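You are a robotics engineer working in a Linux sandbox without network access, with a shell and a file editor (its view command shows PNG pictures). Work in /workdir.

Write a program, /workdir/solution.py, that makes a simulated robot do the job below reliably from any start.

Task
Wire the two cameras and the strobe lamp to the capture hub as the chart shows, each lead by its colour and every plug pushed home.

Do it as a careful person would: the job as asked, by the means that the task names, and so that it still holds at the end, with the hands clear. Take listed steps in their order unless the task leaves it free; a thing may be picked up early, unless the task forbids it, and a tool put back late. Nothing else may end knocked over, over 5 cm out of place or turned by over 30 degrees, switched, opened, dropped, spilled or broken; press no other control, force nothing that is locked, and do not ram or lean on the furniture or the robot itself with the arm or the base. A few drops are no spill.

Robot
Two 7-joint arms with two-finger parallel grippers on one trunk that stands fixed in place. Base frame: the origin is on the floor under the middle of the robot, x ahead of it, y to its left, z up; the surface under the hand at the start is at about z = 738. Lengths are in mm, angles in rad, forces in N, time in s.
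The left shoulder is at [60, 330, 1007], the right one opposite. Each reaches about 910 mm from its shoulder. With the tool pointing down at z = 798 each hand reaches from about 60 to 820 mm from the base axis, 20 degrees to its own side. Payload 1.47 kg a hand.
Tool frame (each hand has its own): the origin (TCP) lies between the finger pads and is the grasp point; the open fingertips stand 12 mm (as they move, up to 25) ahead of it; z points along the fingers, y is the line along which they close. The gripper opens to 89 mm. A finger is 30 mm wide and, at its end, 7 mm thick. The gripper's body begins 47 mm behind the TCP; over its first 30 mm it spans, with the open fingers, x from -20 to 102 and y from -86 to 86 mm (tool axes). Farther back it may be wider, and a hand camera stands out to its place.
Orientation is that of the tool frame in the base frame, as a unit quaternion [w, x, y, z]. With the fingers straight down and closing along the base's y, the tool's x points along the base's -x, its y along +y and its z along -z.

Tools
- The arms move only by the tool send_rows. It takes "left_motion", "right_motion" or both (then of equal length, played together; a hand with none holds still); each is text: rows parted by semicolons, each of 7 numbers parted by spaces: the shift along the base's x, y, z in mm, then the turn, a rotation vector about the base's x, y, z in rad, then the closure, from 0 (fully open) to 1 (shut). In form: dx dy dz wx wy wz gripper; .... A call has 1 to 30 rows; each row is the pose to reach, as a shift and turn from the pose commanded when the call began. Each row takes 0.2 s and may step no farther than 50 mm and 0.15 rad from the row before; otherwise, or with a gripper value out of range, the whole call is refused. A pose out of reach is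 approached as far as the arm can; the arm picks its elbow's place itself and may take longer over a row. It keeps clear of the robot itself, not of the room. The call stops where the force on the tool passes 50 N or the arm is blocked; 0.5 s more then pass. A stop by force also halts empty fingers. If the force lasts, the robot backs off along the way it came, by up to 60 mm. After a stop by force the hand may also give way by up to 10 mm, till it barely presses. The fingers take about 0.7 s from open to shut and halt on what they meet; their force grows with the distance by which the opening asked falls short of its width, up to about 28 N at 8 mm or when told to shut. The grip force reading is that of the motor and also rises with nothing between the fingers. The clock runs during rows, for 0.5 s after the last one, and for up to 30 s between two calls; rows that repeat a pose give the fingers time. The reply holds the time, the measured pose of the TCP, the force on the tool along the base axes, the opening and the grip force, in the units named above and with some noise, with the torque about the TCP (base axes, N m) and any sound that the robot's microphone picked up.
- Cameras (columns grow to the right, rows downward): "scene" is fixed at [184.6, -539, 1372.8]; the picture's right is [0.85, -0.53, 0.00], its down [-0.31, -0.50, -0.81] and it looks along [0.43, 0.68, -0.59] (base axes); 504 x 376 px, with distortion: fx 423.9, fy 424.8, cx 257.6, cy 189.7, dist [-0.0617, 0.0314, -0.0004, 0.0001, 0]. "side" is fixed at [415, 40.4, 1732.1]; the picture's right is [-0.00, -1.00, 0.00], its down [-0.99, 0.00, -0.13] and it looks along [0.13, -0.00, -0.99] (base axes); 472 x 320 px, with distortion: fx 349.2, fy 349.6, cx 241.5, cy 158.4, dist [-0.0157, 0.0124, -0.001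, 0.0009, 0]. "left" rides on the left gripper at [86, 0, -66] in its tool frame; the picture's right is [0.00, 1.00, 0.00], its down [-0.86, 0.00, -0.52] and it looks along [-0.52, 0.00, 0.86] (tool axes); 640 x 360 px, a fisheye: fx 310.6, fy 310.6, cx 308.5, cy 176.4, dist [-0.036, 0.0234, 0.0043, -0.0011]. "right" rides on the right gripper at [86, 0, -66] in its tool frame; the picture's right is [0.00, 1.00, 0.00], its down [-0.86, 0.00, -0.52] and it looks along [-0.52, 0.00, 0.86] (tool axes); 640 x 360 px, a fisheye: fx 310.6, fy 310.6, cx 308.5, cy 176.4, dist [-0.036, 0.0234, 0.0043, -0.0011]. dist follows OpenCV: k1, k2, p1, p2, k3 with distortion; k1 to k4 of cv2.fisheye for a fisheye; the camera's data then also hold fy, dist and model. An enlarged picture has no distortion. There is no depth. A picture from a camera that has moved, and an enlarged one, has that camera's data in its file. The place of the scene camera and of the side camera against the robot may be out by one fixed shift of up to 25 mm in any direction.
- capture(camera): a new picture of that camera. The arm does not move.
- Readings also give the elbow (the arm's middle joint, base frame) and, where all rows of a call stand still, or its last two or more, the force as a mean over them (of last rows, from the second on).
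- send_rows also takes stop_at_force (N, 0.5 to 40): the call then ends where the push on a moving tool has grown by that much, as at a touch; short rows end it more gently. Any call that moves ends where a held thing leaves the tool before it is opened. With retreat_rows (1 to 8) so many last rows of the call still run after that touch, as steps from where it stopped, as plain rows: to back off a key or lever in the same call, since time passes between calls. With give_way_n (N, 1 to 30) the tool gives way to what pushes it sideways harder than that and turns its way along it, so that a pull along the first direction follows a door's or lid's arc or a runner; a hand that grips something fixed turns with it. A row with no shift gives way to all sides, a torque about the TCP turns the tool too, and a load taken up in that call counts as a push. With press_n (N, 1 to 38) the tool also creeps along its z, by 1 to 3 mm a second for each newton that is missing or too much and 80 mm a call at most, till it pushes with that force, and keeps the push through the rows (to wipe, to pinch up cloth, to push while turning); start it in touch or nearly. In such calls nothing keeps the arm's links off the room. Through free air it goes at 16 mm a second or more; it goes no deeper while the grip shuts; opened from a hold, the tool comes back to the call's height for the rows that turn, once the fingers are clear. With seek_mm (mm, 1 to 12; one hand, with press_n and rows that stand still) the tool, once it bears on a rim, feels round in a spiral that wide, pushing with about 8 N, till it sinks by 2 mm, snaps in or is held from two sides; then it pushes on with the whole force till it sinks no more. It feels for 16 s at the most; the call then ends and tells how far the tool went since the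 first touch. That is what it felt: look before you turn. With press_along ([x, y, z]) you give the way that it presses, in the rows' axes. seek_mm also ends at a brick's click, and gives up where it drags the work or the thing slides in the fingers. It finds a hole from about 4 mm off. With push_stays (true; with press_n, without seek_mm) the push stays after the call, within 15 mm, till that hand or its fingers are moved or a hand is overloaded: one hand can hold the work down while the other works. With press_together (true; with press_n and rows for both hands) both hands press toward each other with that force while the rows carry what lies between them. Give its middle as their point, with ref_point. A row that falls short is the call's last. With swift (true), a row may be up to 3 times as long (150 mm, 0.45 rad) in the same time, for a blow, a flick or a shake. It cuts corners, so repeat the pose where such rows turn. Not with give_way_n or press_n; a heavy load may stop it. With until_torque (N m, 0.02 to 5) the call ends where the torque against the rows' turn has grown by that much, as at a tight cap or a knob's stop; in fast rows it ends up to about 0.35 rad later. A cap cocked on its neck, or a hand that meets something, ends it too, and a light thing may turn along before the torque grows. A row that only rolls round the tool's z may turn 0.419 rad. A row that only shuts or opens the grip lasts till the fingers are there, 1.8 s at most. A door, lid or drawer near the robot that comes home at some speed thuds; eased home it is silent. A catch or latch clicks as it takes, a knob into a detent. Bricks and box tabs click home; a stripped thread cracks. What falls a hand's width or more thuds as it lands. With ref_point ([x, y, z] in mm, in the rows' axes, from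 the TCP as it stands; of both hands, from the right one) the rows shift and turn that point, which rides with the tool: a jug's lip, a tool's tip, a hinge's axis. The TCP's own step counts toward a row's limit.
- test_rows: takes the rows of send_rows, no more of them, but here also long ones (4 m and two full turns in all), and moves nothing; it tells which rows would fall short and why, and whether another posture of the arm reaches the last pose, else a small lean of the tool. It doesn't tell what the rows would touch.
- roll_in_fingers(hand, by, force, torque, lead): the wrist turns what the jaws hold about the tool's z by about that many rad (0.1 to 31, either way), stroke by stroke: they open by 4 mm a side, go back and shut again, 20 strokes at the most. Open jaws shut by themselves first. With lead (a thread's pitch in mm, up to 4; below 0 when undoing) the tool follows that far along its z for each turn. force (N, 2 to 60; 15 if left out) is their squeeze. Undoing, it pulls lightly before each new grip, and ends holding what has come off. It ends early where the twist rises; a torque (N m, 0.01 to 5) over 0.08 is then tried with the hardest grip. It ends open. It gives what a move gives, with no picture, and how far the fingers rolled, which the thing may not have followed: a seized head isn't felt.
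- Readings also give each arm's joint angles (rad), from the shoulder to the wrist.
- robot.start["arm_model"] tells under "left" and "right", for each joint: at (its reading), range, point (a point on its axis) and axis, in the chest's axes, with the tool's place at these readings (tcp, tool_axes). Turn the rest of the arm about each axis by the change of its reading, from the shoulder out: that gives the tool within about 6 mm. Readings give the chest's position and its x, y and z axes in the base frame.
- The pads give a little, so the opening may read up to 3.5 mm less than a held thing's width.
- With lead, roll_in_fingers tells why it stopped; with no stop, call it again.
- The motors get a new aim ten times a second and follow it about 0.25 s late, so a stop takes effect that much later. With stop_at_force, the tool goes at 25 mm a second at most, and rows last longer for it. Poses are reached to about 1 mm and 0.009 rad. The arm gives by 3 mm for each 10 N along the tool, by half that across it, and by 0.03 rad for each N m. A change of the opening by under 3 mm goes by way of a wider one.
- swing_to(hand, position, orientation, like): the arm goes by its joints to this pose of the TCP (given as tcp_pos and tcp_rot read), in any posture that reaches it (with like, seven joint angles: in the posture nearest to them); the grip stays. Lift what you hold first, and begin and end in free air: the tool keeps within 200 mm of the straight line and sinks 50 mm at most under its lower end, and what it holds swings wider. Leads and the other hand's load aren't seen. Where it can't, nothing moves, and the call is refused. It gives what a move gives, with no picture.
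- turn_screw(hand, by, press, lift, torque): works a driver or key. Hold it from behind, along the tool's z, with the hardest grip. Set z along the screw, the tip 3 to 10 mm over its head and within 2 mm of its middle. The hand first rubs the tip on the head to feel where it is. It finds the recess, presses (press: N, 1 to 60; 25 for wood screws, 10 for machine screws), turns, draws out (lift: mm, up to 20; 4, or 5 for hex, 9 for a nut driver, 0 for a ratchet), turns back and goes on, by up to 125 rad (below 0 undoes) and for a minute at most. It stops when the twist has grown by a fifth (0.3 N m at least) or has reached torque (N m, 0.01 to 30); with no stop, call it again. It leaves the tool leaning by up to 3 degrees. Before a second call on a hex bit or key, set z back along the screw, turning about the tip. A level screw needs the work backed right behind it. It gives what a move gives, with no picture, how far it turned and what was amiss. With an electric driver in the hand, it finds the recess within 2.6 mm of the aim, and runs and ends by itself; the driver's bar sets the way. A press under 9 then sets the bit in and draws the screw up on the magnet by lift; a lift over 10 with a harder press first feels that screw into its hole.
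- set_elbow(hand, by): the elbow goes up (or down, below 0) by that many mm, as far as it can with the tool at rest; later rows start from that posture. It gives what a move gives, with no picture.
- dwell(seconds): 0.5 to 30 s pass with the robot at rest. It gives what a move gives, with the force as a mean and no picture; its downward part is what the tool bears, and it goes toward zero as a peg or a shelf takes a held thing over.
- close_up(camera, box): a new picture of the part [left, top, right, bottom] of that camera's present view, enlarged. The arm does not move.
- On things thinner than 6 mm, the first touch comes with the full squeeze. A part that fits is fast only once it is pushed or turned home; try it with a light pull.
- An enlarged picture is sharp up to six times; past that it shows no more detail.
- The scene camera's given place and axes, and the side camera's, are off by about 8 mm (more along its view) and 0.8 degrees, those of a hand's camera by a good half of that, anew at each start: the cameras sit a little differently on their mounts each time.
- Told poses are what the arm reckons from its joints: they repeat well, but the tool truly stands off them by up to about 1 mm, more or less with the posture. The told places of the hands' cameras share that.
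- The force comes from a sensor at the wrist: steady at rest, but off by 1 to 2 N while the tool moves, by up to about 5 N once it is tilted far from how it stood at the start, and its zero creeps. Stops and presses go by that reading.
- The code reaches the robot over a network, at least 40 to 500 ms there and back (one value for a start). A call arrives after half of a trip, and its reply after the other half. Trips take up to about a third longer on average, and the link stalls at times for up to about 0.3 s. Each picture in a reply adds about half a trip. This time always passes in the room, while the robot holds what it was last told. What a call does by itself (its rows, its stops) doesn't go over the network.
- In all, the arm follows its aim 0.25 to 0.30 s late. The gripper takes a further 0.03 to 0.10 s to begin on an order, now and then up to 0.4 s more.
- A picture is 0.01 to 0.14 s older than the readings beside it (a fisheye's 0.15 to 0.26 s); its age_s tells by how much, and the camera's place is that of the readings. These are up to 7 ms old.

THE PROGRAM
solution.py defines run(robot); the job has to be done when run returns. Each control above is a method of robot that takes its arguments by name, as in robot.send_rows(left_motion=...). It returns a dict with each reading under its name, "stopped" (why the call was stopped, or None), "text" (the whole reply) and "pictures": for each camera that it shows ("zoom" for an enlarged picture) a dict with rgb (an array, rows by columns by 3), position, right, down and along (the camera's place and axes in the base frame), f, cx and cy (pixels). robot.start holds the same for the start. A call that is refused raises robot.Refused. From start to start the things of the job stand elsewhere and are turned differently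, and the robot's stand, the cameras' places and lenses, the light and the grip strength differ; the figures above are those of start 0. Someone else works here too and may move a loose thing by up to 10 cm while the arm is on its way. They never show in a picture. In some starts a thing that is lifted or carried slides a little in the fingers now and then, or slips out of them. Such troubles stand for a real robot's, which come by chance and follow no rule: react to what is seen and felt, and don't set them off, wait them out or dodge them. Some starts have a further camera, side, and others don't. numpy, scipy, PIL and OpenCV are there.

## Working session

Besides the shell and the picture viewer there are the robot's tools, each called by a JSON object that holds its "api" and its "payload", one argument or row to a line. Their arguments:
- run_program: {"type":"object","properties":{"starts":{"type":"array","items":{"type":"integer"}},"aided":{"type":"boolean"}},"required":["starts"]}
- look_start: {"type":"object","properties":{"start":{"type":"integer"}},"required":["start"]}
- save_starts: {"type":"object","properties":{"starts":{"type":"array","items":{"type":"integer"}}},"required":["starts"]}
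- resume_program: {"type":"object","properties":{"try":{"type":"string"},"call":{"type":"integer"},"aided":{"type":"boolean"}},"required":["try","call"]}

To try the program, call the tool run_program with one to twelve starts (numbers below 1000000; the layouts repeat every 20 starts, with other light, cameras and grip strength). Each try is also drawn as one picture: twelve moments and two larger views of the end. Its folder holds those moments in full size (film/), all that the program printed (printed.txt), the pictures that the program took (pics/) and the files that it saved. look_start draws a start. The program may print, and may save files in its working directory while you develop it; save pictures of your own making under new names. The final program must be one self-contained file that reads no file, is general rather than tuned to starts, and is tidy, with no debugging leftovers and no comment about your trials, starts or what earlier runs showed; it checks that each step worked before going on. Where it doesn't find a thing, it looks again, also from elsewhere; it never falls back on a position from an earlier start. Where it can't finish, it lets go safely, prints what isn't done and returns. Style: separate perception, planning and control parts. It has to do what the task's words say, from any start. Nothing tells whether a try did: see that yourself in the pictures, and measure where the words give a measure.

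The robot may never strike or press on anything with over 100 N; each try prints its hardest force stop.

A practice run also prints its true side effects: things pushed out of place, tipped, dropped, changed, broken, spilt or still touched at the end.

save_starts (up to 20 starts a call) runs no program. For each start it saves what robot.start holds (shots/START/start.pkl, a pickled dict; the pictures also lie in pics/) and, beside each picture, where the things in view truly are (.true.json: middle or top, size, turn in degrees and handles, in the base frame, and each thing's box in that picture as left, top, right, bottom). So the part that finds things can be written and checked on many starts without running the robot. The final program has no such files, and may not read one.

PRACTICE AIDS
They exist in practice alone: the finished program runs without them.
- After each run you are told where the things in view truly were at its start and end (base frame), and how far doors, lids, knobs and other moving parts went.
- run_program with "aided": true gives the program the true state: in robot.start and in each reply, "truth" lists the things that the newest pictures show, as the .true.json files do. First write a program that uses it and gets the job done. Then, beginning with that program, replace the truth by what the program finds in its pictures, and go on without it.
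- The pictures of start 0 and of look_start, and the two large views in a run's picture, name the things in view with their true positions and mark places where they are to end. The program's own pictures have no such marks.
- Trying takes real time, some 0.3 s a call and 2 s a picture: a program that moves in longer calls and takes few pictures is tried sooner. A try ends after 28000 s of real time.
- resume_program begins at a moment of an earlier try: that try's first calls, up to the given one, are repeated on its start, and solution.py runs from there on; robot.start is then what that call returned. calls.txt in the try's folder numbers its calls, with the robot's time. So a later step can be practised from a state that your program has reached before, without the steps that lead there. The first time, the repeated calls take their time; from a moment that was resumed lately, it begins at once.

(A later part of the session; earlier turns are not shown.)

{"api": "run_program", "payload": {
  "starts": [10,1,4]
}}

```text
start 10: the program ran to its end; ended at 323 s after 166 calls; force stops 0; side effects: none; picture: runs/010_start10/film.png
truly, at the start (base frame, mm): red lead middle [440.0, 139.0, 743.0]; red plug middle [533.0, 179.0, 747.0], turned -81.0 degrees; red plug middle [541.0, 128.0, 747.0], turned -81.0 degrees; green lead middle [415.0, 271.0, 743.0]; green plug middle [518.0, 275.0, 747.0], turned -102.0 degrees; green plug middle [507.0, 225.0, 747.0], turned -102.0 degrees; blue lead middle [409.0, 21.0, 743.0]; blue plug middle [506.0, 48.0, 747.0], turned -89.0 degrees; blue plug middle [507.0, -3.0, 747.0], turned -89.0 degrees; orange lead middle [402.0, -169.0, 743.0]; orange plug middle [504.0, -151.0, 747.0], turned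 -95.0 degrees; orange plug middle [500.0, -203.0, 747.0], turned -95.0 degrees; yellow lead middle [452.0, -61.0, 743.0]; yellow plug middle [553.0, -54.0, 747.0], turned -101.0 degrees; yellow plug middle [543.0, -105.0, 747.0], turned -101.0 degrees; marker block middle [514.0, 455.0, 752.0], turned -96.0 degrees
truly, at the end (base frame, mm): red lead middle [512.0, 211.0, 766.0]; red plug middle [602.0, 297.0, 778.0], turned -90.0 degrees; red plug middle [602.0, 125.0, 778.0], turned -91.0 degrees; green lead middle [506.0, 210.0, 761.0]; green plug middle [604.0, 253.0, 778.0], turned -90.0 degrees; green plug middle [604.0, 168.0, 778.0], turned -90.0 degrees; blue lead middle [488.0, 35.0, 752.0]; blue plug middle [602.0, 36.0, 778.0], turned -90.0 degrees; blue plug middle [550.0, -37.0, 748.0], turned -117.0 degrees; orange lead middle [522.0, -28.0, 768.0]; orange plug middle [604.0, 80.0, 778.0], turned -90.0 degrees; orange plug middle [604.0, -137.0, 778.0], turned -90.0 degrees; yellow lead middle [525.0, -120.0, 762.0]; yellow plug middle [601.0, -8.0, 779.0], turned -90.0 degrees; yellow plug middle [602.0, -217.0, 778.0], turned -90.0 degrees; wiring chart middle [824.0, 32.0, 873.0], turned -86.0 degrees
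not wired: ['blue camera SYNC']

start 1: the program crashed; ended at 112 s after 64 calls; force stops 0; side effects: none; picture: runs/010_start1/film.png
truly, at the start (base frame, mm): red lead middle [347.0, 143.0, 743.0]; red plug middle [447.0, 157.0, 747.0], turned -97.0 degrees; red plug middle [441.0, 106.0, 747.0], turned -97.0 degrees; green lead middle [387.0, 276.0, 743.0]; green plug middle [486.0, 304.0, 747.0], turned -88.0 degrees; green plug middle [488.0, 252.0, 747.0], turned -88.0 degrees; blue lead middle [409.0, 71.0, 743.0]; blue plug middle [510.0, 87.0, 747.0], turned -99.0 degrees; blue plug middle [503.0, 36.0, 747.0], turned -99.0 degrees; orange lead middle [354.0, -206.0, 743.0]; orange plug middle [449.0, -166.0, 747.0], turned -82.0 degrees; orange plug middle [456.0, -218.0, 747.0], turned -82.0 degrees; yellow lead middle [380.0, -56.0, 743.0]; yellow plug middle [480.0, -37.0, 747.0], turned -94.0 degrees; yellow plug middle [476.0, -89.0, 747.0], turned -94.0 degrees; marker block middle [464.0, 455.0, 752.0], turned -96.0 degrees
truly, at the end (base frame, mm): red lead middle [347.0, 143.0, 743.0]; red plug middle [447.0, 157.0, 747.0], turned -97.0 degrees; red plug middle [441.0, 106.0, 747.0], turned -97.0 degrees; green lead middle [387.0, 276.0, 743.0]; green plug middle [486.0, 304.0, 747.0], turned -88.0 degrees; green plug middle [488.0, 252.0, 747.0], turned -88.0 degrees; blue lead middle [450.0, 42.0, 755.0]; blue plug middle [551.0, 37.0, 779.0], turned -92.0 degrees; blue plug middle [540.0, 26.0, 748.0], turned -90.0 degrees; orange lead middle [354.0, -206.0, 743.0]; orange plug middle [449.0, -166.0, 747.0], turned -82.0 degrees; orange plug middle [456.0, -218.0, 747.0], turned -82.0 degrees; yellow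 lead middle [470.0, -113.0, 765.0]; yellow plug middle [552.0, -8.0, 778.0], turned -89.0 degrees; yellow plug middle [552.0, -217.0, 778.0], turned -90.0 degrees; wiring chart middle [810.0, 65.0, 873.0], turned -99.0 degrees
Traceback (most recent call last):
  File "solution.py", line 980, in run
    job.wire(name)
    ~~~~~~~~^^^^^^
  File "solution.py", line 957, in wire
    plug, clutter, grasp = self.study(arm, colour, plug, pitch, survey, neighbours, name)
                           ~~~~~~~~~~^^^^^^^^^^^^^^^^^^^^^^^^^^^^^^^^^^^^^^^^^^^^^^^^^^^^
  File "solution.py", line 845, in study
    note(" study", arm.row.local(plug.at) + [0, 0, 38], np.degrees(plug.angles()), round(share, 2), grasp, round(cost))
                                                                                                           ~~~~~^^^^^^
OverflowError: cannot convert float infinity to integer

start 4: the program ran to its end; ended at 324 s after 152 calls; force stops 0; side effects: none; picture: runs/010_start4/film.png
truly, at the start (base frame, mm): red lead middle [541.0, -14.0, 743.0]; red plug middle [641.0, 5.0, 747.0], turned -93.0 degrees; red plug middle [637.0, -46.0, 747.0], turned -94.0 degrees; green lead middle [498.0, 72.0, 743.0]; green plug middle [593.0, 112.0, 747.0], turned -77.0 degrees; green plug middle [600.0, 65.0, 747.0], turned -82.0 degrees; blue lead middle [546.0, -137.0, 743.0]; blue plug middle [638.0, -94.0, 747.0], turned -79.0 degrees; blue plug middle [647.0, -145.0, 747.0], turned -79.0 degrees; orange lead middle [502.0, -361.0, 743.0]; orange plug middle [599.0, -325.0, 747.0], turned -84.0 degrees; orange plug middle [604.0, -377.0, 747.0], turned -84.0 degrees; yellow lead middle [513.0, -257.0, 743.0]; yellow plug middle [599.0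, -203.0, 747.0], turned -73.0 degrees; yellow plug middle [614.0, -252.0, 747.0], turned -73.0 degrees
truly, at the end (base frame, mm): red lead middle [608.0, 66.0, 764.0]; red plug middle [702.0, 147.0, 778.0], turned -90.0 degrees; red plug middle [696.0, -23.0, 775.0], turned -95.0 degrees; green lead middle [577.0, 25.0, 751.0]; green plug middle [609.0, 126.0, 747.0], turned -42.0 degrees; green plug middle [704.0, 18.0, 779.0], turned -90.0 degrees; blue lead middle [608.0, -177.0, 764.0]; blue plug middle [702.0, -114.0, 778.0], turned -90.0 degrees; blue plug middle [702.0, -243.0, 778.0], turned -90.0 degrees; orange lead middle [623.0, -179.0, 763.0]; orange plug middle [704.0, -70.0, 778.0], turned -90.0 degrees; orange plug middle [704.0, -287.0, 778.0], turned -90.0 degrees; yellow lead middle [592.0, -301.0, 753.0]; yellow plug middle [631.0, -163.0, 748.0], turned -26.0 degrees; yellow plug middle [702.0, -366.0, 778.0], turned -91.0 degrees; wiring chart middle [961.0, -47.0, 873.0], turned -95.0 degrees
not wired: ['red camera DATA', 'hub FLASH']
```

```bash
cd /workdir; ls runs/010_start10; cat runs/010_start10/log.txt runs/010_start10/*/log.txt
```

```text
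calls.txt
clutter01_yellow.png
clutter02_yellow.png
clutter03_blue.png
clutter04_blue.png
clutter05_blue.png
clutter06_orange.png
clutter07_orange.png
clutter08_orange.png
clutter09_orange.png
clutter10_red.png
clutter11_red.png
clutter12_green.png
clutter13_green.png
clutter14_green.png
film
film.png
log.txt
pics
printed.txt
solution.py
table right [574.3  -8.4 741.1] 739.3 [-1.8 -0.9  3.7]
rig right [2, 3, 3] [-1.7  3.4 -7.8] [ 0.2 -0.2 -0.2] [619.1  81.1 777.5] 0.0
strobe FLASH [(array([ -48., -138.]), -7), (array([ -58., -192.]), -15)]
 hand right 0.0 True
 study [ -59.1 -188.4    7.6] [-11.3   0.1  -0.3] 1.0 Grasp(back=21.0, slack=12.0, aside=0.0, level=2.0, land=(0.0, 0.0)) 0
 down [-0.3 -0.1 -0.4] [-0.3  0.1  0.2]
 closed 14.9 [-0.2  0.7  0.5]
 carried True 14.9 [ 0.2  0.3 -0.4]
 held [ 21.2   0.  -18.2] [ 21.3   0.1 -18.3] [-0.1  1.1 -0.2] 1.0 socket [-0.   0.8  0.1]
 guarded [ 3.5 -0.1  0.1] [-10.5  -1.6   4.8] False
 pushed [-1.  -0.1  0.2] [-15.8  -1.7   6.7] True
hub FLASH [(array([ -47., -135.]), 38)]
 hand right 0.0 True
 study [ -47.8 -134.1    7.8] [39.2  0.1 -0.5] 1.0 Grasp(back=21.0, slack=12.0, aside=0.0, level=2.0, land=(0.0, 0.0)) 0
 down [-0.2  0.5 -0.3] [ 0.  -0.1  0.2]
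 closed 14.9 [ 0.1 -0.4  0.4]
 carried True 14.9 [ 0.2 -0.2 -0.4]
 held [ 20.8  -0.  -18.4] [ 21.    0.1 -17.8] [ 0.1  0.3 -0.8] 1.0 socket [-0.  -0.1  0.3]
 guarded [ 3.8 -0.  -0.4] [-10.4  -4.    4.2] False
 pushed [-0.5 -0.1 -0.2] [-16.1  -5.    6.3] True
hub SYNC B [(array([-95., -32.]), 0), (array([-95., -84.]), 0)]
 hand right 0.0 True
 study [-94.9 -31.8   7.2] [ 0.3  0.6 -1.2] 0.78 Grasp(back=21.0, slack=12.0, aside=0.0, level=2.0, land=(0.0, 0.0)) 0
 down [ 0.2 -0.6 -0.2] [-0.1  0.2  0.1]
 closed 14.9 [0.1 0.1 0.1]
 carried True 14.9 [ 0.   0.5 -0.4]
 held [ 20.8   0.  -18.2] [ 20.5  -0.1 -18.1] [-0.3  1.1 -0.2] 1.0 socket [-0.  -0.2 -0. ]
 guarded [ 3.7 -0.  -0.1] [-10.7  -4.6   4.1] False
 pushed [-0.6 -0.2 -0.2] [-16.   -5.7   5.9] True
blue camera SYNC [(array([ -57., -121.]), -22)]
 hand right 0.0 True
 study [ -58.2 -118.9    7.3] [-20.7   0.5   0.6] 0.72 Grasp(back=21.0, slack=7.0, aside=-1.5, level=2.0, land=(26.0, 0.0)) 102
 study [ -58.4 -119.1    7.8] [-21.    0.5   2.9] 0.87 Grasp(back=21.0, slack=12.0, aside=0.0, level=2.0, land=(-52.0, 0.0)) 92
   halt stopped in row 14 (right hand): the force on the tool changed by as much as was asked; the commanded pose now lies on the row's line, as far along as the tool got [-6.4 -1.7 -0.4 -0.  -0.  -0. ] [-2.1 -1.9  0.9]
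 down [-6.6  0.7 -0.4] [-2.1 -2.2  1.3]
TROUBLE blue camera SYNC the fingers met something beside the blue plug
blue camera SYNC [(array([ -70., -116.]), -22)]
 hand right 0.0 True
TROUBLE blue camera SYNC the blue plug is not where it was seen
blue camera SYNC [(array([ -69., -117.]), -22)]
 hand right 0.0 True
TROUBLE blue camera SYNC the blue plug is not where it was seen
blue camera SYNC [(array([ -70., -116.]), -22)]
 hand right 0.0 True
TROUBLE blue camera SYNC the blue plug is not where it was seen
hub DATA B [(array([-100., -231.]), 0), (array([-104., -287.]), -7)]
 hand right 0.0 True
 study [ -99.5 -232.9    7.8] [-4.6 -0.2  0.1] 0.9 Grasp(back=21.0, slack=12.0, aside=0.0, level=2.0, land=(26.0, 0.0)) 93
 study [-100.2 -232.7    8.9] [-4.4 -0.9  1. ] 0.9 Grasp(back=21.0, slack=12.0, aside=0.0, level=2.0, land=(-46.0, 0.0)) 70
 down [ 0.3 -0.1  0. ] [-0.4 -0.3 -0.1]
 closed 16.8 [-0.3 -0.4 -0.2]
 carried True 16.8 [-0.1  0.1 -0.5]
 held [ 21.    0.  -18.6] [ 26.5   0.  -17.7] [-0.1  0.1 -0.2] 1.0 socket [ 0.  -0.3 -0.6]
 guarded [ 5.  -0.4 -0.2] [-11.4  -5.    4.3] False
 pushed [ 0.3 -0.4 -0.3] [-17.7  -7.5   7.4] True
blue camera DATA [(array([-135., -170.]), -67)]
 hand right 0.0 True
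 study [-134.6 -168.8    7.9] [-67.8  -0.3   0.2] 1.0 Grasp(back=30.0, slack=12.0, aside=0.0, level=2.0, land=(0.0, 0.0)) 18
 study [-134.6 -168.8    8. ] [-67.9  -0.1   0. ] 1.0 Grasp(back=21.0, slack=12.0, aside=0.0, level=2.0, land=(-16.0, 0.0)) 30
 down [0.3 0.2 0.3] [ 0.2  0.1 -0.1]
 closed 17.2 [ 0.2  0.1 -0.1]
 carried True 17.2 [-0.1  0.4 -0.5]
 held [ 21.2  -0.  -18.6] [ 22.4  -0.2 -18. ] [-0.4  0.6 -0.1] 1.0 socket [-0.  -0.3  0.6]
 guarded [ 3.8 -0.3  0.1] [-11.4  -1.6   4.6] False
 pushed [-0.9 -0.3  0.2] [-17.1  -2.9   6.8] True
table left [578.3 217.4 740.6] 739.8 [-0.8  0.7  3.2]
rig left [3, 4, 3] [-0.6  1.8  1.8] [-0.2 -0.  -0.3] [617.9  79.2 778. ] -0.31
red camera SYNC [(array([-67., 101.]), 7), (array([-60.,  50.]), 7)]
 hand left 0.0 True
 study [-68.2 101.2   6.8] [ 7.9  0.3 -0.9] 0.88 Grasp(back=21.0, slack=12.0, aside=0.0, level=2.0, land=(0.0, 0.0)) 0
 down [-0.  -0.  -0.2] [ 0.4 -0.1  0.6]
 closed 14.9 [0.3 0.  0.7]
 carried True 14.9 [-0.2  0.5  0. ]
 held [ 21.1   0.  -18.2] [ 20.5  -0.5 -13.8] [-0.9  6.4  0.4] 0.54 socket [-0.   0.6 -0. ]
   halt stopped in row 10 (left hand): the force on the tool changed by as much as was asked; the commanded pose now lies on the row's line, as far along as the tool got [-3.1  0.4  0.  -0.   0.   0. ] [ 2.3 -0.4 -0.5]
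 guarded [ 2.2 -0.4  0. ] [ 2.3 -0.4 -0.5] False
 pushed [-0.5 -0.4  0.1] [-15.3   2.6   6.6] True
hub SYNC A [(array([-59.,  44.]), -45)]
 hand left 0.0 True
 study [-59.   45.6   7.1] [-45.6   0.4  -0.7] 0.95 Grasp(back=21.0, slack=12.0, aside=0.0, level=2.0, land=(0.0, 0.0)) 0
 down [-0.4 -0.6 -0.1] [-0.3  0.  -0.3]
 closed 14.9 [ 0.   0.  -0.3]
 carried True 14.9 [0.  0.3 0.3]
 held [ 21.    0.  -18.2] [ 21.   -0.1 -18.4] [-0.8  1.5  0.3] 1.0 socket [0.  0.5 0.6]
 guarded [ 3.1 -0.1  0.7] [-8.5  3.5  3.9] False
 pushed [-1.9 -0.2  0.9] [-13.7   4.7   5.1] True
hub DATA A [(array([-85., 190.]), -15), (array([-95., 143.]), -8)]
 hand left 0.0 True
 study [-97.1 140.8   7. ] [-12.9  -0.4   0.4] 0.99 Grasp(back=21.0, slack=12.0, aside=0.0, level=2.0, land=(0.0, 0.0)) 0
 down [-0.3 -0.4  0.3] [ 0.  -0.2 -0.1]
 closed 17.2 [ 0.1 -0.3 -0.3]
 carried True 16.8 [0.1 0.4 0.1]
 held [ 21.3   0.  -18.6] [ 21.8  -0.1 -18.9] [-0.2  1.1 -0.1] 1.0 socket [-0.   0.4  0.3]
 guarded [3.4 0.1 0.6] [-10.3   3.3   4.8] False
 pushed [-1.4  0.1  0.8] [-14.7   4.3   6.3] True
red camera DATA [(array([-74., 205.]), 37)]
 hand left 0.0 True
 study [-76.6 205.9   6.5] [38.7 -0.2 -1.1] 0.98 Grasp(back=30.0, slack=7.0, aside=0.0, level=4.5, land=(0.0, -20.0)) 1037
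 study [-76.9 205.5   7.3] [38.6 -0.5 -1.5] 0.81 Grasp(back=30.0, slack=7.0, aside=0.0, level=4.5, land=(0.0, -16.0)) 953
 down [-0.2 -0.2 -0.2] [ 0.1 -0.4  0. ]
 closed 17.2 [ 0.  -0.1  0.1]
 carried True 17.2 [0.3 0.3 0.5]
 held [ 30.3   0.  -20.6] [ 31.6  -0.3 -20.8] [-0.8  0.6 -0.2] 1.0 socket None
 guarded [ 4.  -0.4  0.2] [-10.6   2.7   5.7] False
 pushed [-0.8 -0.3  0.6] [-16.7   2.9   7. ] Truecat: 'runs/010_start10/*/log.txt': No such file or directory
```

```bash
cd /workdir/dev; wc -l *.py; cat p1_base.py
```

```text
   22 dbg.py
   16 e2.py
   35 e3.py
   33 e4.py
   30 explib.py
    7 g1.py
   47 g2.py
    9 g3.py
   10 g4.py
   13 g5.py
   30 g6.py
   19 off.py
   12 ortho.py
   94 p1_base.py
  385 p2_see.py
  148 p3_plan.py
  359 p4_act.py
   14 t1.py
   18 t10.py
   10 t11.py
   18 t2.py
   48 t3.py
    8 t4.py
   24 t5.py
   22 t6.py
   14 t7.py
   18 t8.py
   45 t9.py
   37 vis0.py
   28 x1.py
   15 x2.py
 1588 total
"""Wire two cameras and a strobe lamp to the capture hub, as the chart shows.

Parts: the things of the job, perception, planning, control, and run().
Lengths are in mm, angles in rad, forces in N; places are in the base frame.
"""
import itertools
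from dataclasses import dataclass

import cv2
import numpy as np
from scipy import ndimage
from scipy.optimize import least_squares
from scipy.spatial.transform import Rotation

# =============================================================================
# The things of the job
# =============================================================================

ROUND, SQUARE = "round", "square"
LEADS = {"red": ROUND, "orange": SQUARE, "yellow": ROUND, "green": SQUARE, "blue": ROUND}

# The devices are screwed down in a row. Places along it count from the hub's middle, to the left.
DEVICES = {  # middle, width
    "red camera": (195.0, 86.0), "hub": (0.0, 236.0), "blue camera": (-195.0, 86.0), "strobe": (-298.0, 52.0)}
DEVICE_DEPTH, DEVICE_HEIGHT, FLANGE = 60.0, 66.0, 11.0
SOCKETS = {  # place, kind; from left to right, as on the chart
    "red camera SYNC": (217.0, ROUND), "red camera DATA": (173.0, SQUARE),
    "hub DATA A": (88.0, SQUARE), "hub SYNC A": (44.0, ROUND), "hub DATA B": (0.0, SQUARE),
    "hub SYNC B": (-44.0, ROUND), "hub FLASH": (-88.0, ROUND),
    "blue camera SYNC": (-173.0, ROUND), "blue camera DATA": (-217.0, SQUARE),
    "strobe FLASH": (-298.0, ROUND)}
SOCKET_HEIGHT = 38.0
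RIM = {ROUND: (7.2, 7.2), SQUARE: (13.75, 9.85)}

# A plug's origin is the middle of its body's front; x runs toward its metal tip.
BODY_LENGTH, BODY_HEIGHT, PLUG_LENGTH = 31.8, 15.0, 42.9
BODY_WIDTH = {ROUND: 15.0, SQUARE: 17.0}
TIP_LENGTH = {ROUND: 10.0, SQUARE: 14.0}
CABLE_LENGTH, CABLE_RADIUS = 320.0, 2.0

# A hand's pose has its origin at the TCP, x ahead along the pads and z up, away from the fingertips.
SIDE = {"left": 1.0, "right": -1.0}
FULL_OPENING = 88.8
FINGER_REACH, SHUT_REACH = 23.9, 24.8  # of the fingertips below the TCP: around a plug, and when shut
PAD_HALF, PAD_THICKNESS = 16.0, 6.5
BOSS_HALF, BOSS_THICKNESS, BOSS_RISE = 8.5, 13.5, 8.5  # the stiffener on a finger's back
FINGER_CORNERS = np.array([[-13.3, 6.32, -24.8], [-13.3, -6.32, -24.8], [-5.2, 13.54, -15.2], [-5.2, -13.54, -15.2]])

TABLE_GUESS = 738.0
UP = np.array([0.0, 0.0, 1.0])


def attitude(yaw=0.0, pitch=0.0, roll=0.0):
    """Axes of a thing that heads along yaw, with its nose raised by pitch."""
    return Rotation.from_euler("ZYX", [yaw, -pitch, roll]).as_matrix()


def wrap(angle):
    return (angle + np.pi) % (2 * np.pi) - np.pi


@dataclass
class Pose:
    at: np.ndarray
    axes: np.ndarray

    def place(self, local):
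        return self.at + np.asarray(local, float) @ self.axes.T

    def local(self, points):
        return (np.asarray(points, float) - self.at) @ self.axes

    def __mul__(self, other):
        return Pose(self.place(other.at), self.axes @ other.axes)

    def inverse(self):
        return Pose(-self.at @ self.axes, self.axes.T)

    def shifted(self, by):
        return Pose(self.at + by, self.axes)

    def moved(self, x=0.0, y=0.0, z=0.0):
        """This pose after a shift along its own axes."""
        return Pose(self.place([x, y, z]), self.axes)

    def nudged(self, step):
        """This pose after a shift and a turn (six numbers) in its own axes."""
        return self * Pose(step[:3], Rotation.from_rotvec(step[3:]).as_matrix())

    def angles(self):
        yaw, pitch, roll = Rotation.from_matrix(self.axes).as_euler("ZYX")
        return np.array([yaw, -pitch, roll])
```

```bash
cd /workdir/dev; cat p2_see.py
```

```text
# =============================================================================
# Perception
# =============================================================================

HUES = {"red": -3.0, "orange": 21.5, "yellow": 51.0, "green": 145.0, "blue": -142.0}
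TABLE_TINT = np.array([0.05, 0.04])


def tint(rgb):
    """Colour without its brightness, as a point in a plane."""
    rgb = np.asarray(rgb, np.float32)
    red, green, blue = rgb[..., 0], rgb[..., 1], rgb[..., 2]
    return np.stack([red - (green + blue) / 2, 0.866 * (green - blue)], -1) / (rgb.sum(-1, keepdims=True) + 30)


class View:
    """A picture of a hand camera. mount corrects the camera's told place; ground is the table's tint."""

    def __init__(self, picture, mount=np.zeros(6), ground=TABLE_TINT):
        self.rgb = np.asarray(picture["rgb"], np.float32)
        axes = np.array([picture["right"], picture["down"], picture["along"]], float).T
        self.told = Pose(np.array(picture["position"], float), Rotation.from_matrix(axes).as_matrix())
        self.camera = self.told.nudged(mount)
        self.focal = np.array([picture["f"], picture.get("fy", picture["f"])])
        self.centre = np.array([picture["cx"], picture["cy"]])
        self.fisheye = picture["dist"] if picture.get("model") == "fisheye" else None
        self.ground = ground
        self._colours = None

    def project(self, points, camera=None):
        seen = (camera or self.camera).local(points)
        if self.fisheye is None:
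            flat = seen[..., :2] / np.maximum(seen[..., 2:], 1e-3)
        else:
            radius = np.maximum(np.linalg.norm(seen[..., :2], axis=-1, keepdims=True), 1e-9)
            angle = np.arctan2(radius, seen[..., 2:])
            flat = seen[..., :2] / radius * angle * np.polyval([*self.fisheye[::-1], 1], angle ** 2)
        return flat * self.focal + self.centre

    def shows(self, points, margin=2):
        pixels = self.project(points)
        return ((pixels >= margin) & (pixels < np.array(self.rgb.shape[1::-1]) - margin)).all(-1)

    def pixels_per_mm(self, point):
        ends = self.project([point, point + self.camera.axes[:, 0]])
        return np.linalg.norm(ends[1] - ends[0])

    def sample(self, image, points):
        return sample(image, self.project(points))

    def colour(self, name):
        """How much each pixel looks like that lead's colour, from 0 to 1."""
        if self._colours is None:
            away = tint(cv2.GaussianBlur(self.rgb, (0, 0), 0.6)) - self.ground
            strength = np.clip((np.linalg.norm(away, axis=-1) - 0.05) / 0.11, 0, 1)
            hue = np.arctan2(away[..., 1], away[..., 0])
            off = np.abs(wrap(hue[..., None] - np.radians(list(HUES.values()))))
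            nearest = np.where(off.min(-1) < 0.45, off.argmin(-1), -1)
            self._colours = {key: np.float32(strength * (nearest == index)) for index, key in enumerate(HUES)}
        return self._colours[name]


def sample(image, pixels):
    """The image at a grid (rows, columns, 2) of pixel places."""
    pixels = np.float32(np.clip(pixels, -1e4, 1e4))
    return cv2.remap(image, pixels[..., 0], pixels[..., 1], cv2.INTER_LINEAR)


def grid(first, second):
    return np.stack(np.meshgrid(first, second, indexing="ij"), -1)


def level_grid(xs, ys, height):
    return np.dstack([grid(xs, ys), np.full((len(xs), len(ys)), height)])


# ---- the row of devices and its sockets ----

def find_row(views, table):
    """Rough pose of the row (the middle socket of the hub, x inward), from the two coloured cameras."""
    step = 2.0
    xs, ys = np.arange(350.0, 950.0, step), np.arange(-600.0, 600.0, step)
    score = 0.0
    for colour in ("red", "blue"):
        middle, width = DEVICES[colour + " camera"]
        size = (int(width / step) | 1, int(DEVICE_DEPTH / step) | 1)
        covers = [np.mean([cv2.blur(view.sample(view.colour(colour), level_grid(
            xs + DEVICE_DEPTH / 2, ys + middle, table + height)), size) for height in (3, DEVICE_HEIGHT)], 0)
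            for view in views]
        score = score + np.max(covers, 0) / 2
    if score.max() < 0.65:
        return None
    x, y = ndimage.center_of_mass(np.maximum(score - score.max() + 0.02, 0))
    return Pose(np.array([xs[0] + x * step, ys[0] + y * step, table + SOCKET_HEIGHT]), np.eye(3))


def socket_pose(row, name):
    return row.moved(y=SOCKETS[name][0])


def table_tint(view, row):
    points = row.place(level_grid(np.arange(-200.0, -40, 4), np.arange(-280.0, 220, 4), -SOCKET_HEIGHT))
    return np.median(tint(view.sample(view.rgb, points))[view.shows(points)], 0)


def rim_points(kind):
    """Points on a socket's light rim, across and up from its middle, and the outward normals there."""
    half = np.array(RIM[kind]) / 2
    if kind == ROUND:
        turn = np.linspace(0, 2 * np.pi, 48, endpoint=False)
        normals = np.stack([np.cos(turn), np.sin(turn)], -1)
        return normals * half, normals
    normals = np.repeat([[1.0, 0], [0, 1], [-1, 0], [0, -1]], 12, 0)
    along = np.tile(np.linspace(-0.8, 0.8, 12), 4)[:, None] * normals[:, ::-1]
    return (normals + along) * half, normals


class SocketPatch:
    """The device's face around a socket's expected pose, seen square on, with thin light lines brought out."""
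    PIXEL, HALF_RIM = 0.125, 64

    def __init__(self, view, socket, kind, reach):
        self.socket, self.kind, self.reach = socket, kind, int(reach / self.PIXEL)
        span = np.arange(-self.reach - self.HALF_RIM, self.reach + self.HALF_RIM + 1) * self.PIXEL
        points = socket.place(np.roll(level_grid(span, span, 0.0), 1, -1))
        light = np.log(view.sample(view.rgb, points).min(-1) + 12)
        self.ridge = (cv2.GaussianBlur(light, (0, 0), 1.6) - cv2.GaussianBlur(light, (0, 0), 4.5)) * view.shows(points)
        stencil = np.zeros((2 * self.HALF_RIM + 1,) * 2, np.float32)
        stencil[tuple((np.round(rim_points(kind)[0] / self.PIXEL).astype(int) + self.HALF_RIM).T)] = 1
        self.scores = cv2.matchTemplate(np.float32(np.clip(self.ridge / 0.04, -1, 1)), stencil / stencil.sum(), cv2.TM_CCORR)

    def locate(self, near=(0.0, 0.0), within=np.inf):
        """The middle of the rim on the expected face, or None."""
        span = np.arange(-self.reach, self.reach + 1) * self.PIXEL
        offsets = grid(span, span)
        scores = np.where(np.linalg.norm(offsets - near, axis=-1) <= within, self.scores, -1)
        if scores.max() < 0.7:
            return None
        offset = offsets.reshape(-1, 2)[scores.argmax()]
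        points, normals = rim_points(self.kind)
        steps = np.linspace(-0.7, 0.7, 29)
        places = (points + offset)[:, None] + normals[:, None] * steps[:, None]
        crest = steps[sample(self.ridge, places[..., ::-1] / self.PIXEL + self.reach + self.HALF_RIM).argmax(1)]
        terms = np.hstack([normals, normals ** 2])
        fit = least_squares(lambda x: terms @ x - crest, np.zeros(4), loss="cauchy", f_scale=0.08)
        if np.median(np.abs(fit.fun)) > 0.12:
            return None
        return self.socket.place([0, *(offset + fit.x[:2])])


def find_sockets(view, row, reach):
    """Pixel places of the sockets that the view shows within reach of where they are expected."""
    patches = {name: SocketPatch(view, socket_pose(row, name), kind, reach)
               for name, (_, kind) in SOCKETS.items() if view.shows(socket_pose(row, name).at, 25)}
    if not patches:
        return {}
    together = sum(ndimage.maximum_filter(patch.scores, 17) for patch in patches.values())
    peak = np.unravel_index(ndimage.uniform_filter(together, 9).argmax(), together.shape)
    shared = (np.array(peak) - len(together) // 2) * SocketPatch.PIXEL
    found = {name: patch.locate(shared, 4.0) for name, patch in patches.items()}
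    return {name: view.project(point) for name, point in found.items() if point is not None}


def find_finger_corners(view, hand):
    """Pixel places of the FINGER_CORNERS of the shut hand against the table, or None."""
    cell, half, reach = 0.08, 20, 190
    span = (np.arange(-reach, reach) + 0.5) * cell
    light = cv2.GaussianBlur(view.rgb.max(-1), (0, 0), 0.7)
    edge = np.zeros((2 * half, 2 * half), np.float32)
    edge[half - 5:half, :half], edge[half:half + 5, :half] = 1, -1
    corners = hand.place(FINGER_CORNERS)
    scales = np.array([view.pixels_per_mm(corner) for corner in corners])
    scores = []
    for pixel, scale, side in zip(view.project(corners), scales, np.sign(FINGER_CORNERS[:, 1]).astype(int)):
        patch = sample(light, pixel + grid(span, span)[..., ::-1] * scale)
        top, flank = (cv2.matchTemplate(patch, kernel[:, ::side] / (5 * half), cv2.TM_CCORR).clip(0)
                      for kernel in (edge, edge.T[::-1, ::-1]))
        scores.append(np.sqrt(top * flank))
    together = sum(np.sqrt(ndimage.maximum_filter(score, 45)) for score in scores)
    cells = grid(*[np.arange(len(together))] * 2).reshape(-1, 2)
    near = np.abs(cells - cells[ndimage.uniform_filter(together, 15).argmax()]).max(1) < 25
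    scores = np.reshape(scores, (len(corners), -1)) * near
    if scores.max(1).min() < 15:
        return None
    return view.project(corners) + (cells[scores.argmax(1), ::-1] + half - reach) * cell * scales[:, None]


def fit_rig(fingers, sightings, row, table=None):
    """The camera's mount and the row's pose that best explain what was seen.

    fingers is (view, corners, their pixels); sightings is [(view, {socket: pixel})].
    """
    def unpack(x):
        return x[:6], Pose(row.at + x[6:9], attitude(row.angles()[0] + x[9]))

    def misfit(x):
        mount, fitted = unpack(x)
        view, corners, pixels = fingers
        errors = [mount / [5, 5, 5, 0.006, 0.006, 0.006], x[6:9] / 30, [fitted.angles()[0] / 0.01],
                  (view.project(corners, view.told.nudged(mount)) - pixels).ravel() / (0.0006 * view.focal[0])]
        for view, pixels in sightings:
            seen = view.project([socket_pose(fitted, name).at for name in pixels], view.told.nudged(mount))
            errors.append((seen - list(pixels.values())).ravel() / (0.002 * view.focal[0]))
        if table is not None:
            errors.append([(fitted.at[2] - SOCKET_HEIGHT - table) / 0.25])
        return np.concatenate(errors)

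    return unpack(least_squares(misfit, np.zeros(10), loss="soft_l1", x_scale="jac").x)


# ---- plugs ----

def rings(*sections):
    """Corners of a twelve-sided solid of revolution with these (x, radius) sections."""
    turn = np.arange(12) * np.pi / 6
    return np.vstack([np.stack([np.full(12, x), r * np.cos(turn), r * np.sin(turn)], -1) for x, r in sections])


def rounded_box(size, radius):
    ball = np.array([v for v in itertools.product((0, 0.5, 1), repeat=3) if max(v) == 1])
    corner = np.array(size) / 2 - radius + radius * ball / np.linalg.norm(ball, axis=1, keepdims=True)
    return np.vstack([corner * signs for signs in itertools.product((1, -1), repeat=3)]) - [size[0] / 2, 0, 0]


BODY = {ROUND: rings((0, 6.7), (-0.8, 7.5), (0.8 - BODY_LENGTH, 7.5), (-BODY_LENGTH, 6.7)),
        SQUARE: rounded_box((BODY_LENGTH, BODY_WIDTH[SQUARE], BODY_HEIGHT), 2.0)}
SLEEVE = rings((-BODY_LENGTH, 4.82), (-PLUG_LENGTH, 2.97))
CABLE_END = rings((-PLUG_LENGTH, CABLE_RADIUS), (-PLUG_LENGTH - 8, CABLE_RADIUS + 0.4))


def outline(view, pose, kind):
    """Points (in the plug's axes) that make its coloured outline in the view, and their pixel normals."""
    solids = [BODY[kind], SLEEVE, CABLE_END]
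    pixels = [np.float32(view.project(pose.place(solid))) for solid in solids]
    hulls = [cv2.convexHull(p, returnPoints=False).ravel() for p in pixels]
    spacing = 0.9 * view.pixels_per_mm(pose.at)
    points, normals = [], []
    for index in range(2):
        solid, flat, hull = solids[index], pixels[index], hulls[index]
        edges = np.roll(flat[hull], -1, 0) - flat[hull]
        lengths = np.maximum(np.linalg.norm(edges, axis=1), 1e-6)
        marks = np.arange(0, lengths.sum(), spacing)
        edge = np.searchsorted(np.cumsum(lengths), marks).clip(max=len(hull) - 1)
        part = (1 - (np.cumsum(lengths)[edge] - marks) / lengths[edge])[:, None]
        places = flat[hull[edge]] + part * edges[edge]
        bare = np.array([all(cv2.pointPolygonTest(pixels[other][hulls[other]], tuple(map(float, place)), True) < -0.5 * spacing
                             for other in range(3) if other != index) for place in places])
        points.append(((1 - part) * solid[hull[edge]] + part * solid[np.roll(hull, -1)[edge]])[bare])
        normals.append((edges[edge, ::-1] * [1, -1] / lengths[edge, None])[bare])
    return np.vstack(points), np.vstack(normals)


def find_edges(view, colour, pixels, normals, reach, scale):
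    """Along each normal, the pixel at which the colour ends, and whether there is one within reach (mm)."""
    step = 0.5
    side = max(int(0.8 * scale / step), 3)
    count = int(reach * scale / step) + side
    steps = np.arange(-count, count + 1) * step
    places = pixels[:, None] + normals[:, None] * steps[:, None]
    kernel = np.r_[np.ones(side), 0, -np.ones(side)] / side
    fall = ndimage.correlate1d(sample(view.colour(colour), places), kernel, axis=1, mode="nearest")
    rough = (fall * (1 - 0.4 * np.abs(steps) / steps[-1])).argmax(1)
    change = ndimage.gaussian_filter1d(sample(view.rgb, places), 1.8, axis=1, order=1)
    near = np.abs(np.arange(len(steps)) - rough[:, None]) <= max(0.35 * scale, 1.5) / step
    sharp = np.where(near, (change ** 2).sum(-1), 0) ** 2
    offset = (sharp * steps).sum(1) / np.maximum(sharp.sum(1), 1e-9)
    within = ((places >= 0) & (places <= np.array(view.rgb.shape[1::-1]) - 1)).all((1, 2))
    return pixels + normals * offset[:, None], within & (fall[np.arange(len(rough)), rough] > 0.3)


def fit_plug(views, colour, guess, spread, held=False, reaches=(4.0, 2.5, 1.2, 0.7)):
    """The plug's pose that fits its outline in the views, and the share of the outline that agrees.

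    spread says how far the pose may well be from the guess, along and about the plug's own axes.
    The flanks of a held plug are left out, as the pads mirror its colour.
    """
    kind = LEADS[colour]
    middle = Pose(np.array([-BODY_LENGTH / 2, 0, 0]), np.eye(3))
    back = middle.inverse()
    step, share = np.zeros(6), 0.0
    for reach in reaches:
        pose = (guess * middle).nudged(step) * back
        matches, total = [], 0
        for view in views:
            points, normals = outline(view, pose, kind)
            scale = view.pixels_per_mm(pose.at)
            if held:
                free = np.abs(points[:, 1]) < BODY_WIDTH[kind] / 2 - 1.2
                points, normals = points[free], normals[free]
            edges, found = find_edges(view, colour, view.project(pose.place(points)), normals, reach, scale)
            matches.append((view, points[found], normals[found], edges[found], scale))
            total += len(points)

        def gaps(x):
            moved = (guess * middle).nudged(x) * back
            return np.concatenate([((view.project(moved.place(points)) - edges) * normals).sum(1) / scale
                                   for view, points, normals, edges, scale in matches])

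        def misfit(x):
            errors = gaps(x) / (0.2 * reach)
            return np.r_[np.sign(errors) * np.sqrt(np.log1p(errors ** 2)), x / spread]

        step = least_squares(misfit, step, x_scale=spread, max_nfev=15).x
        share = np.sum(np.abs(gaps(step)) < 0.35) / total
    return (guess * middle).nudged(step) * back, share




def plug_stencil(yaw, cell):
    """Weights around a body's middle that sum to 1 over a plug lying at that yaw, and to less over anything else."""
    span = np.arange(-40.0, 40.1, cell)
    along, across = np.moveaxis(grid(span, span) @ attitude(yaw)[:2, :2], -1, 0)
    along, across = along - BODY_LENGTH / 2, np.abs(across)
    parts = [(0.75, (along < -1) & (along > 1 - BODY_LENGTH) & (across < 6.5)),
             (0.25, (along < -BODY_LENGTH) & (along > -PLUG_LENGTH - 4) & (across < 2.5)),
             (-0.2, (along < -BODY_LENGTH - 5) & (along > -PLUG_LENGTH - 6) & (across > 6) & (across < 10)),
             (-0.3, (along > 3) & (along < 11) & (across < 7)),
             (-0.2, (along < 0) & (along > -BODY_LENGTH) & (across > 10) & (across < 14))]
    return np.float32(sum(weight * part / part.sum() for weight, part in parts))


def find_plugs(view, colour, row, count):
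    """Poses of up to so many plugs of a colour that lie in front of the row."""
    cell, level = 1.25, BODY_HEIGHT / 2 - SOCKET_HEIGHT
    xs, ys = np.arange(-360.0, -FLANGE, cell), np.arange(-460.0, 400.0, cell)
    cover = view.sample(view.colour(colour), row.place(level_grid(xs, ys, level)))
    yaws = np.arange(48) * np.pi / 24
    scores = np.array([cv2.filter2D(cover, -1, plug_stencil(yaw, cell), borderType=cv2.BORDER_CONSTANT) for yaw in yaws])
    best, found = scores.max(0), []
    while len(found) < count and best.max() > 0.6:
        i, j = np.unravel_index(best.argmax(), best.shape)
        middle = row * Pose(np.array([xs[i], ys[j], level]), attitude(yaws[scores[:, i, j].argmax()]))
        found.append(middle.moved(BODY_LENGTH / 2))
        away = np.abs(middle.local(row.place(level_grid(xs, ys, level))))
        best[(away[..., 0] < 28) & (away[..., 1] < 12)] = 0
    return found


def clear_spot(view, row, near):
    """The place on the table in front of the row, near that place along it, that lies farthest from all leads."""
    cell = 2.0
    xs, ys = np.arange(-260.0, 0, cell), np.arange(-200.0, 200, cell) + near
    points = row.place(level_grid(xs, ys, -SOCKET_HEIGHT))
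    cover = sum(view.sample(view.colour(colour), points) for colour in LEADS)
    room = np.minimum(ndimage.distance_transform_edt(cover < 0.3) * cell, 40)
    inside = (np.abs(xs + 110) < 75)[:, None] & (np.abs(ys - near) < 90)
    return points.reshape(-1, 3)[np.argmax(room * inside - 0.01 * np.abs(ys - near))]


class Clutter:
    """Height maps of what lies around a plug, in its own axes: of all, of what is low, and of other leads."""
    XS, YS = np.arange(-140.0, 60.0), np.arange(-64.0, 65.0)
    LEVELS = np.array([2.0, 5.0, 8.0, 12.0, 16.5, 20.0, 24.0, 28.0, 32.0, 36.0, 40.0, 44.0])

    def __init__(self, views, colour, plug, table, neighbours):
        self.frame = Pose(np.r_[plug.at[:2], table], attitude(plug.angles()[0]))
        points = self.frame.place(np.concatenate([level_grid(self.XS, self.YS, level) for level in self.LEVELS]))
        possible, seen, foreign = True, 0, 0
        for view in views:
            own = np.zeros(view.rgb.shape[:2], np.float32)
            for solid in (BODY[LEADS[colour]], SLEEVE):
                cv2.fillConvexPoly(own, cv2.convexHull(np.int32(np.round(view.project(plug.place(solid))))), 1.0)
            own = cv2.dilate(own, np.ones((3, 3)), iterations=int(0.7 * view.pixels_per_mm(plug.at)) + 1)
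            others = sum(view.colour(name) for name in LEADS if name != colour)
            others = cv2.morphologyEx(others, cv2.MORPH_OPEN, np.ones((int(view.pixels_per_mm(plug.at)) | 1,) * 2))
            layers = view.sample(np.dstack([others, view.colour(colour), own]), points)
            others, same, own = np.moveaxis(layers > 0.3, -1, 0)
            possible = possible & (others | same | own | ~view.shows(points))
            seen, foreign = seen + (others | same & ~own), foreign + others
        shape = (len(self.LEVELS), len(self.XS), len(self.YS))
        filled, foreign = (possible & (seen > 0)).reshape(shape), (possible & (foreign > 0)).reshape(shape)
        for name, pose in neighbours:
            x, y, _ = np.moveaxis(pose.local(points[:len(self.XS)]), -1, 0)
            tip = (x > 0) & (x < TIP_LENGTH[LEADS[name]]) & (np.abs(y) < RIM[LEADS[name]][0] / 2)
            filled[:3] |= tip
            foreign[:3] |= tip
        tops = self.LEVELS[:, None, None] + 2
        self.all, self.foreign = (filled * tops).max(0), (foreign * tops).max(0)
        self.low = (filled * tops)[:4].max(0)

    def above(self, heights, level, xs, ys):
        """The volume by which the heights stand over a level within a rectangle, up to a few mm deep."""
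        rows, columns = np.searchsorted(self.XS, xs), np.searchsorted(self.YS, sorted(ys))
        return np.clip(heights[slice(*rows), slice(*columns)] - level, 0, 6).sum()
```

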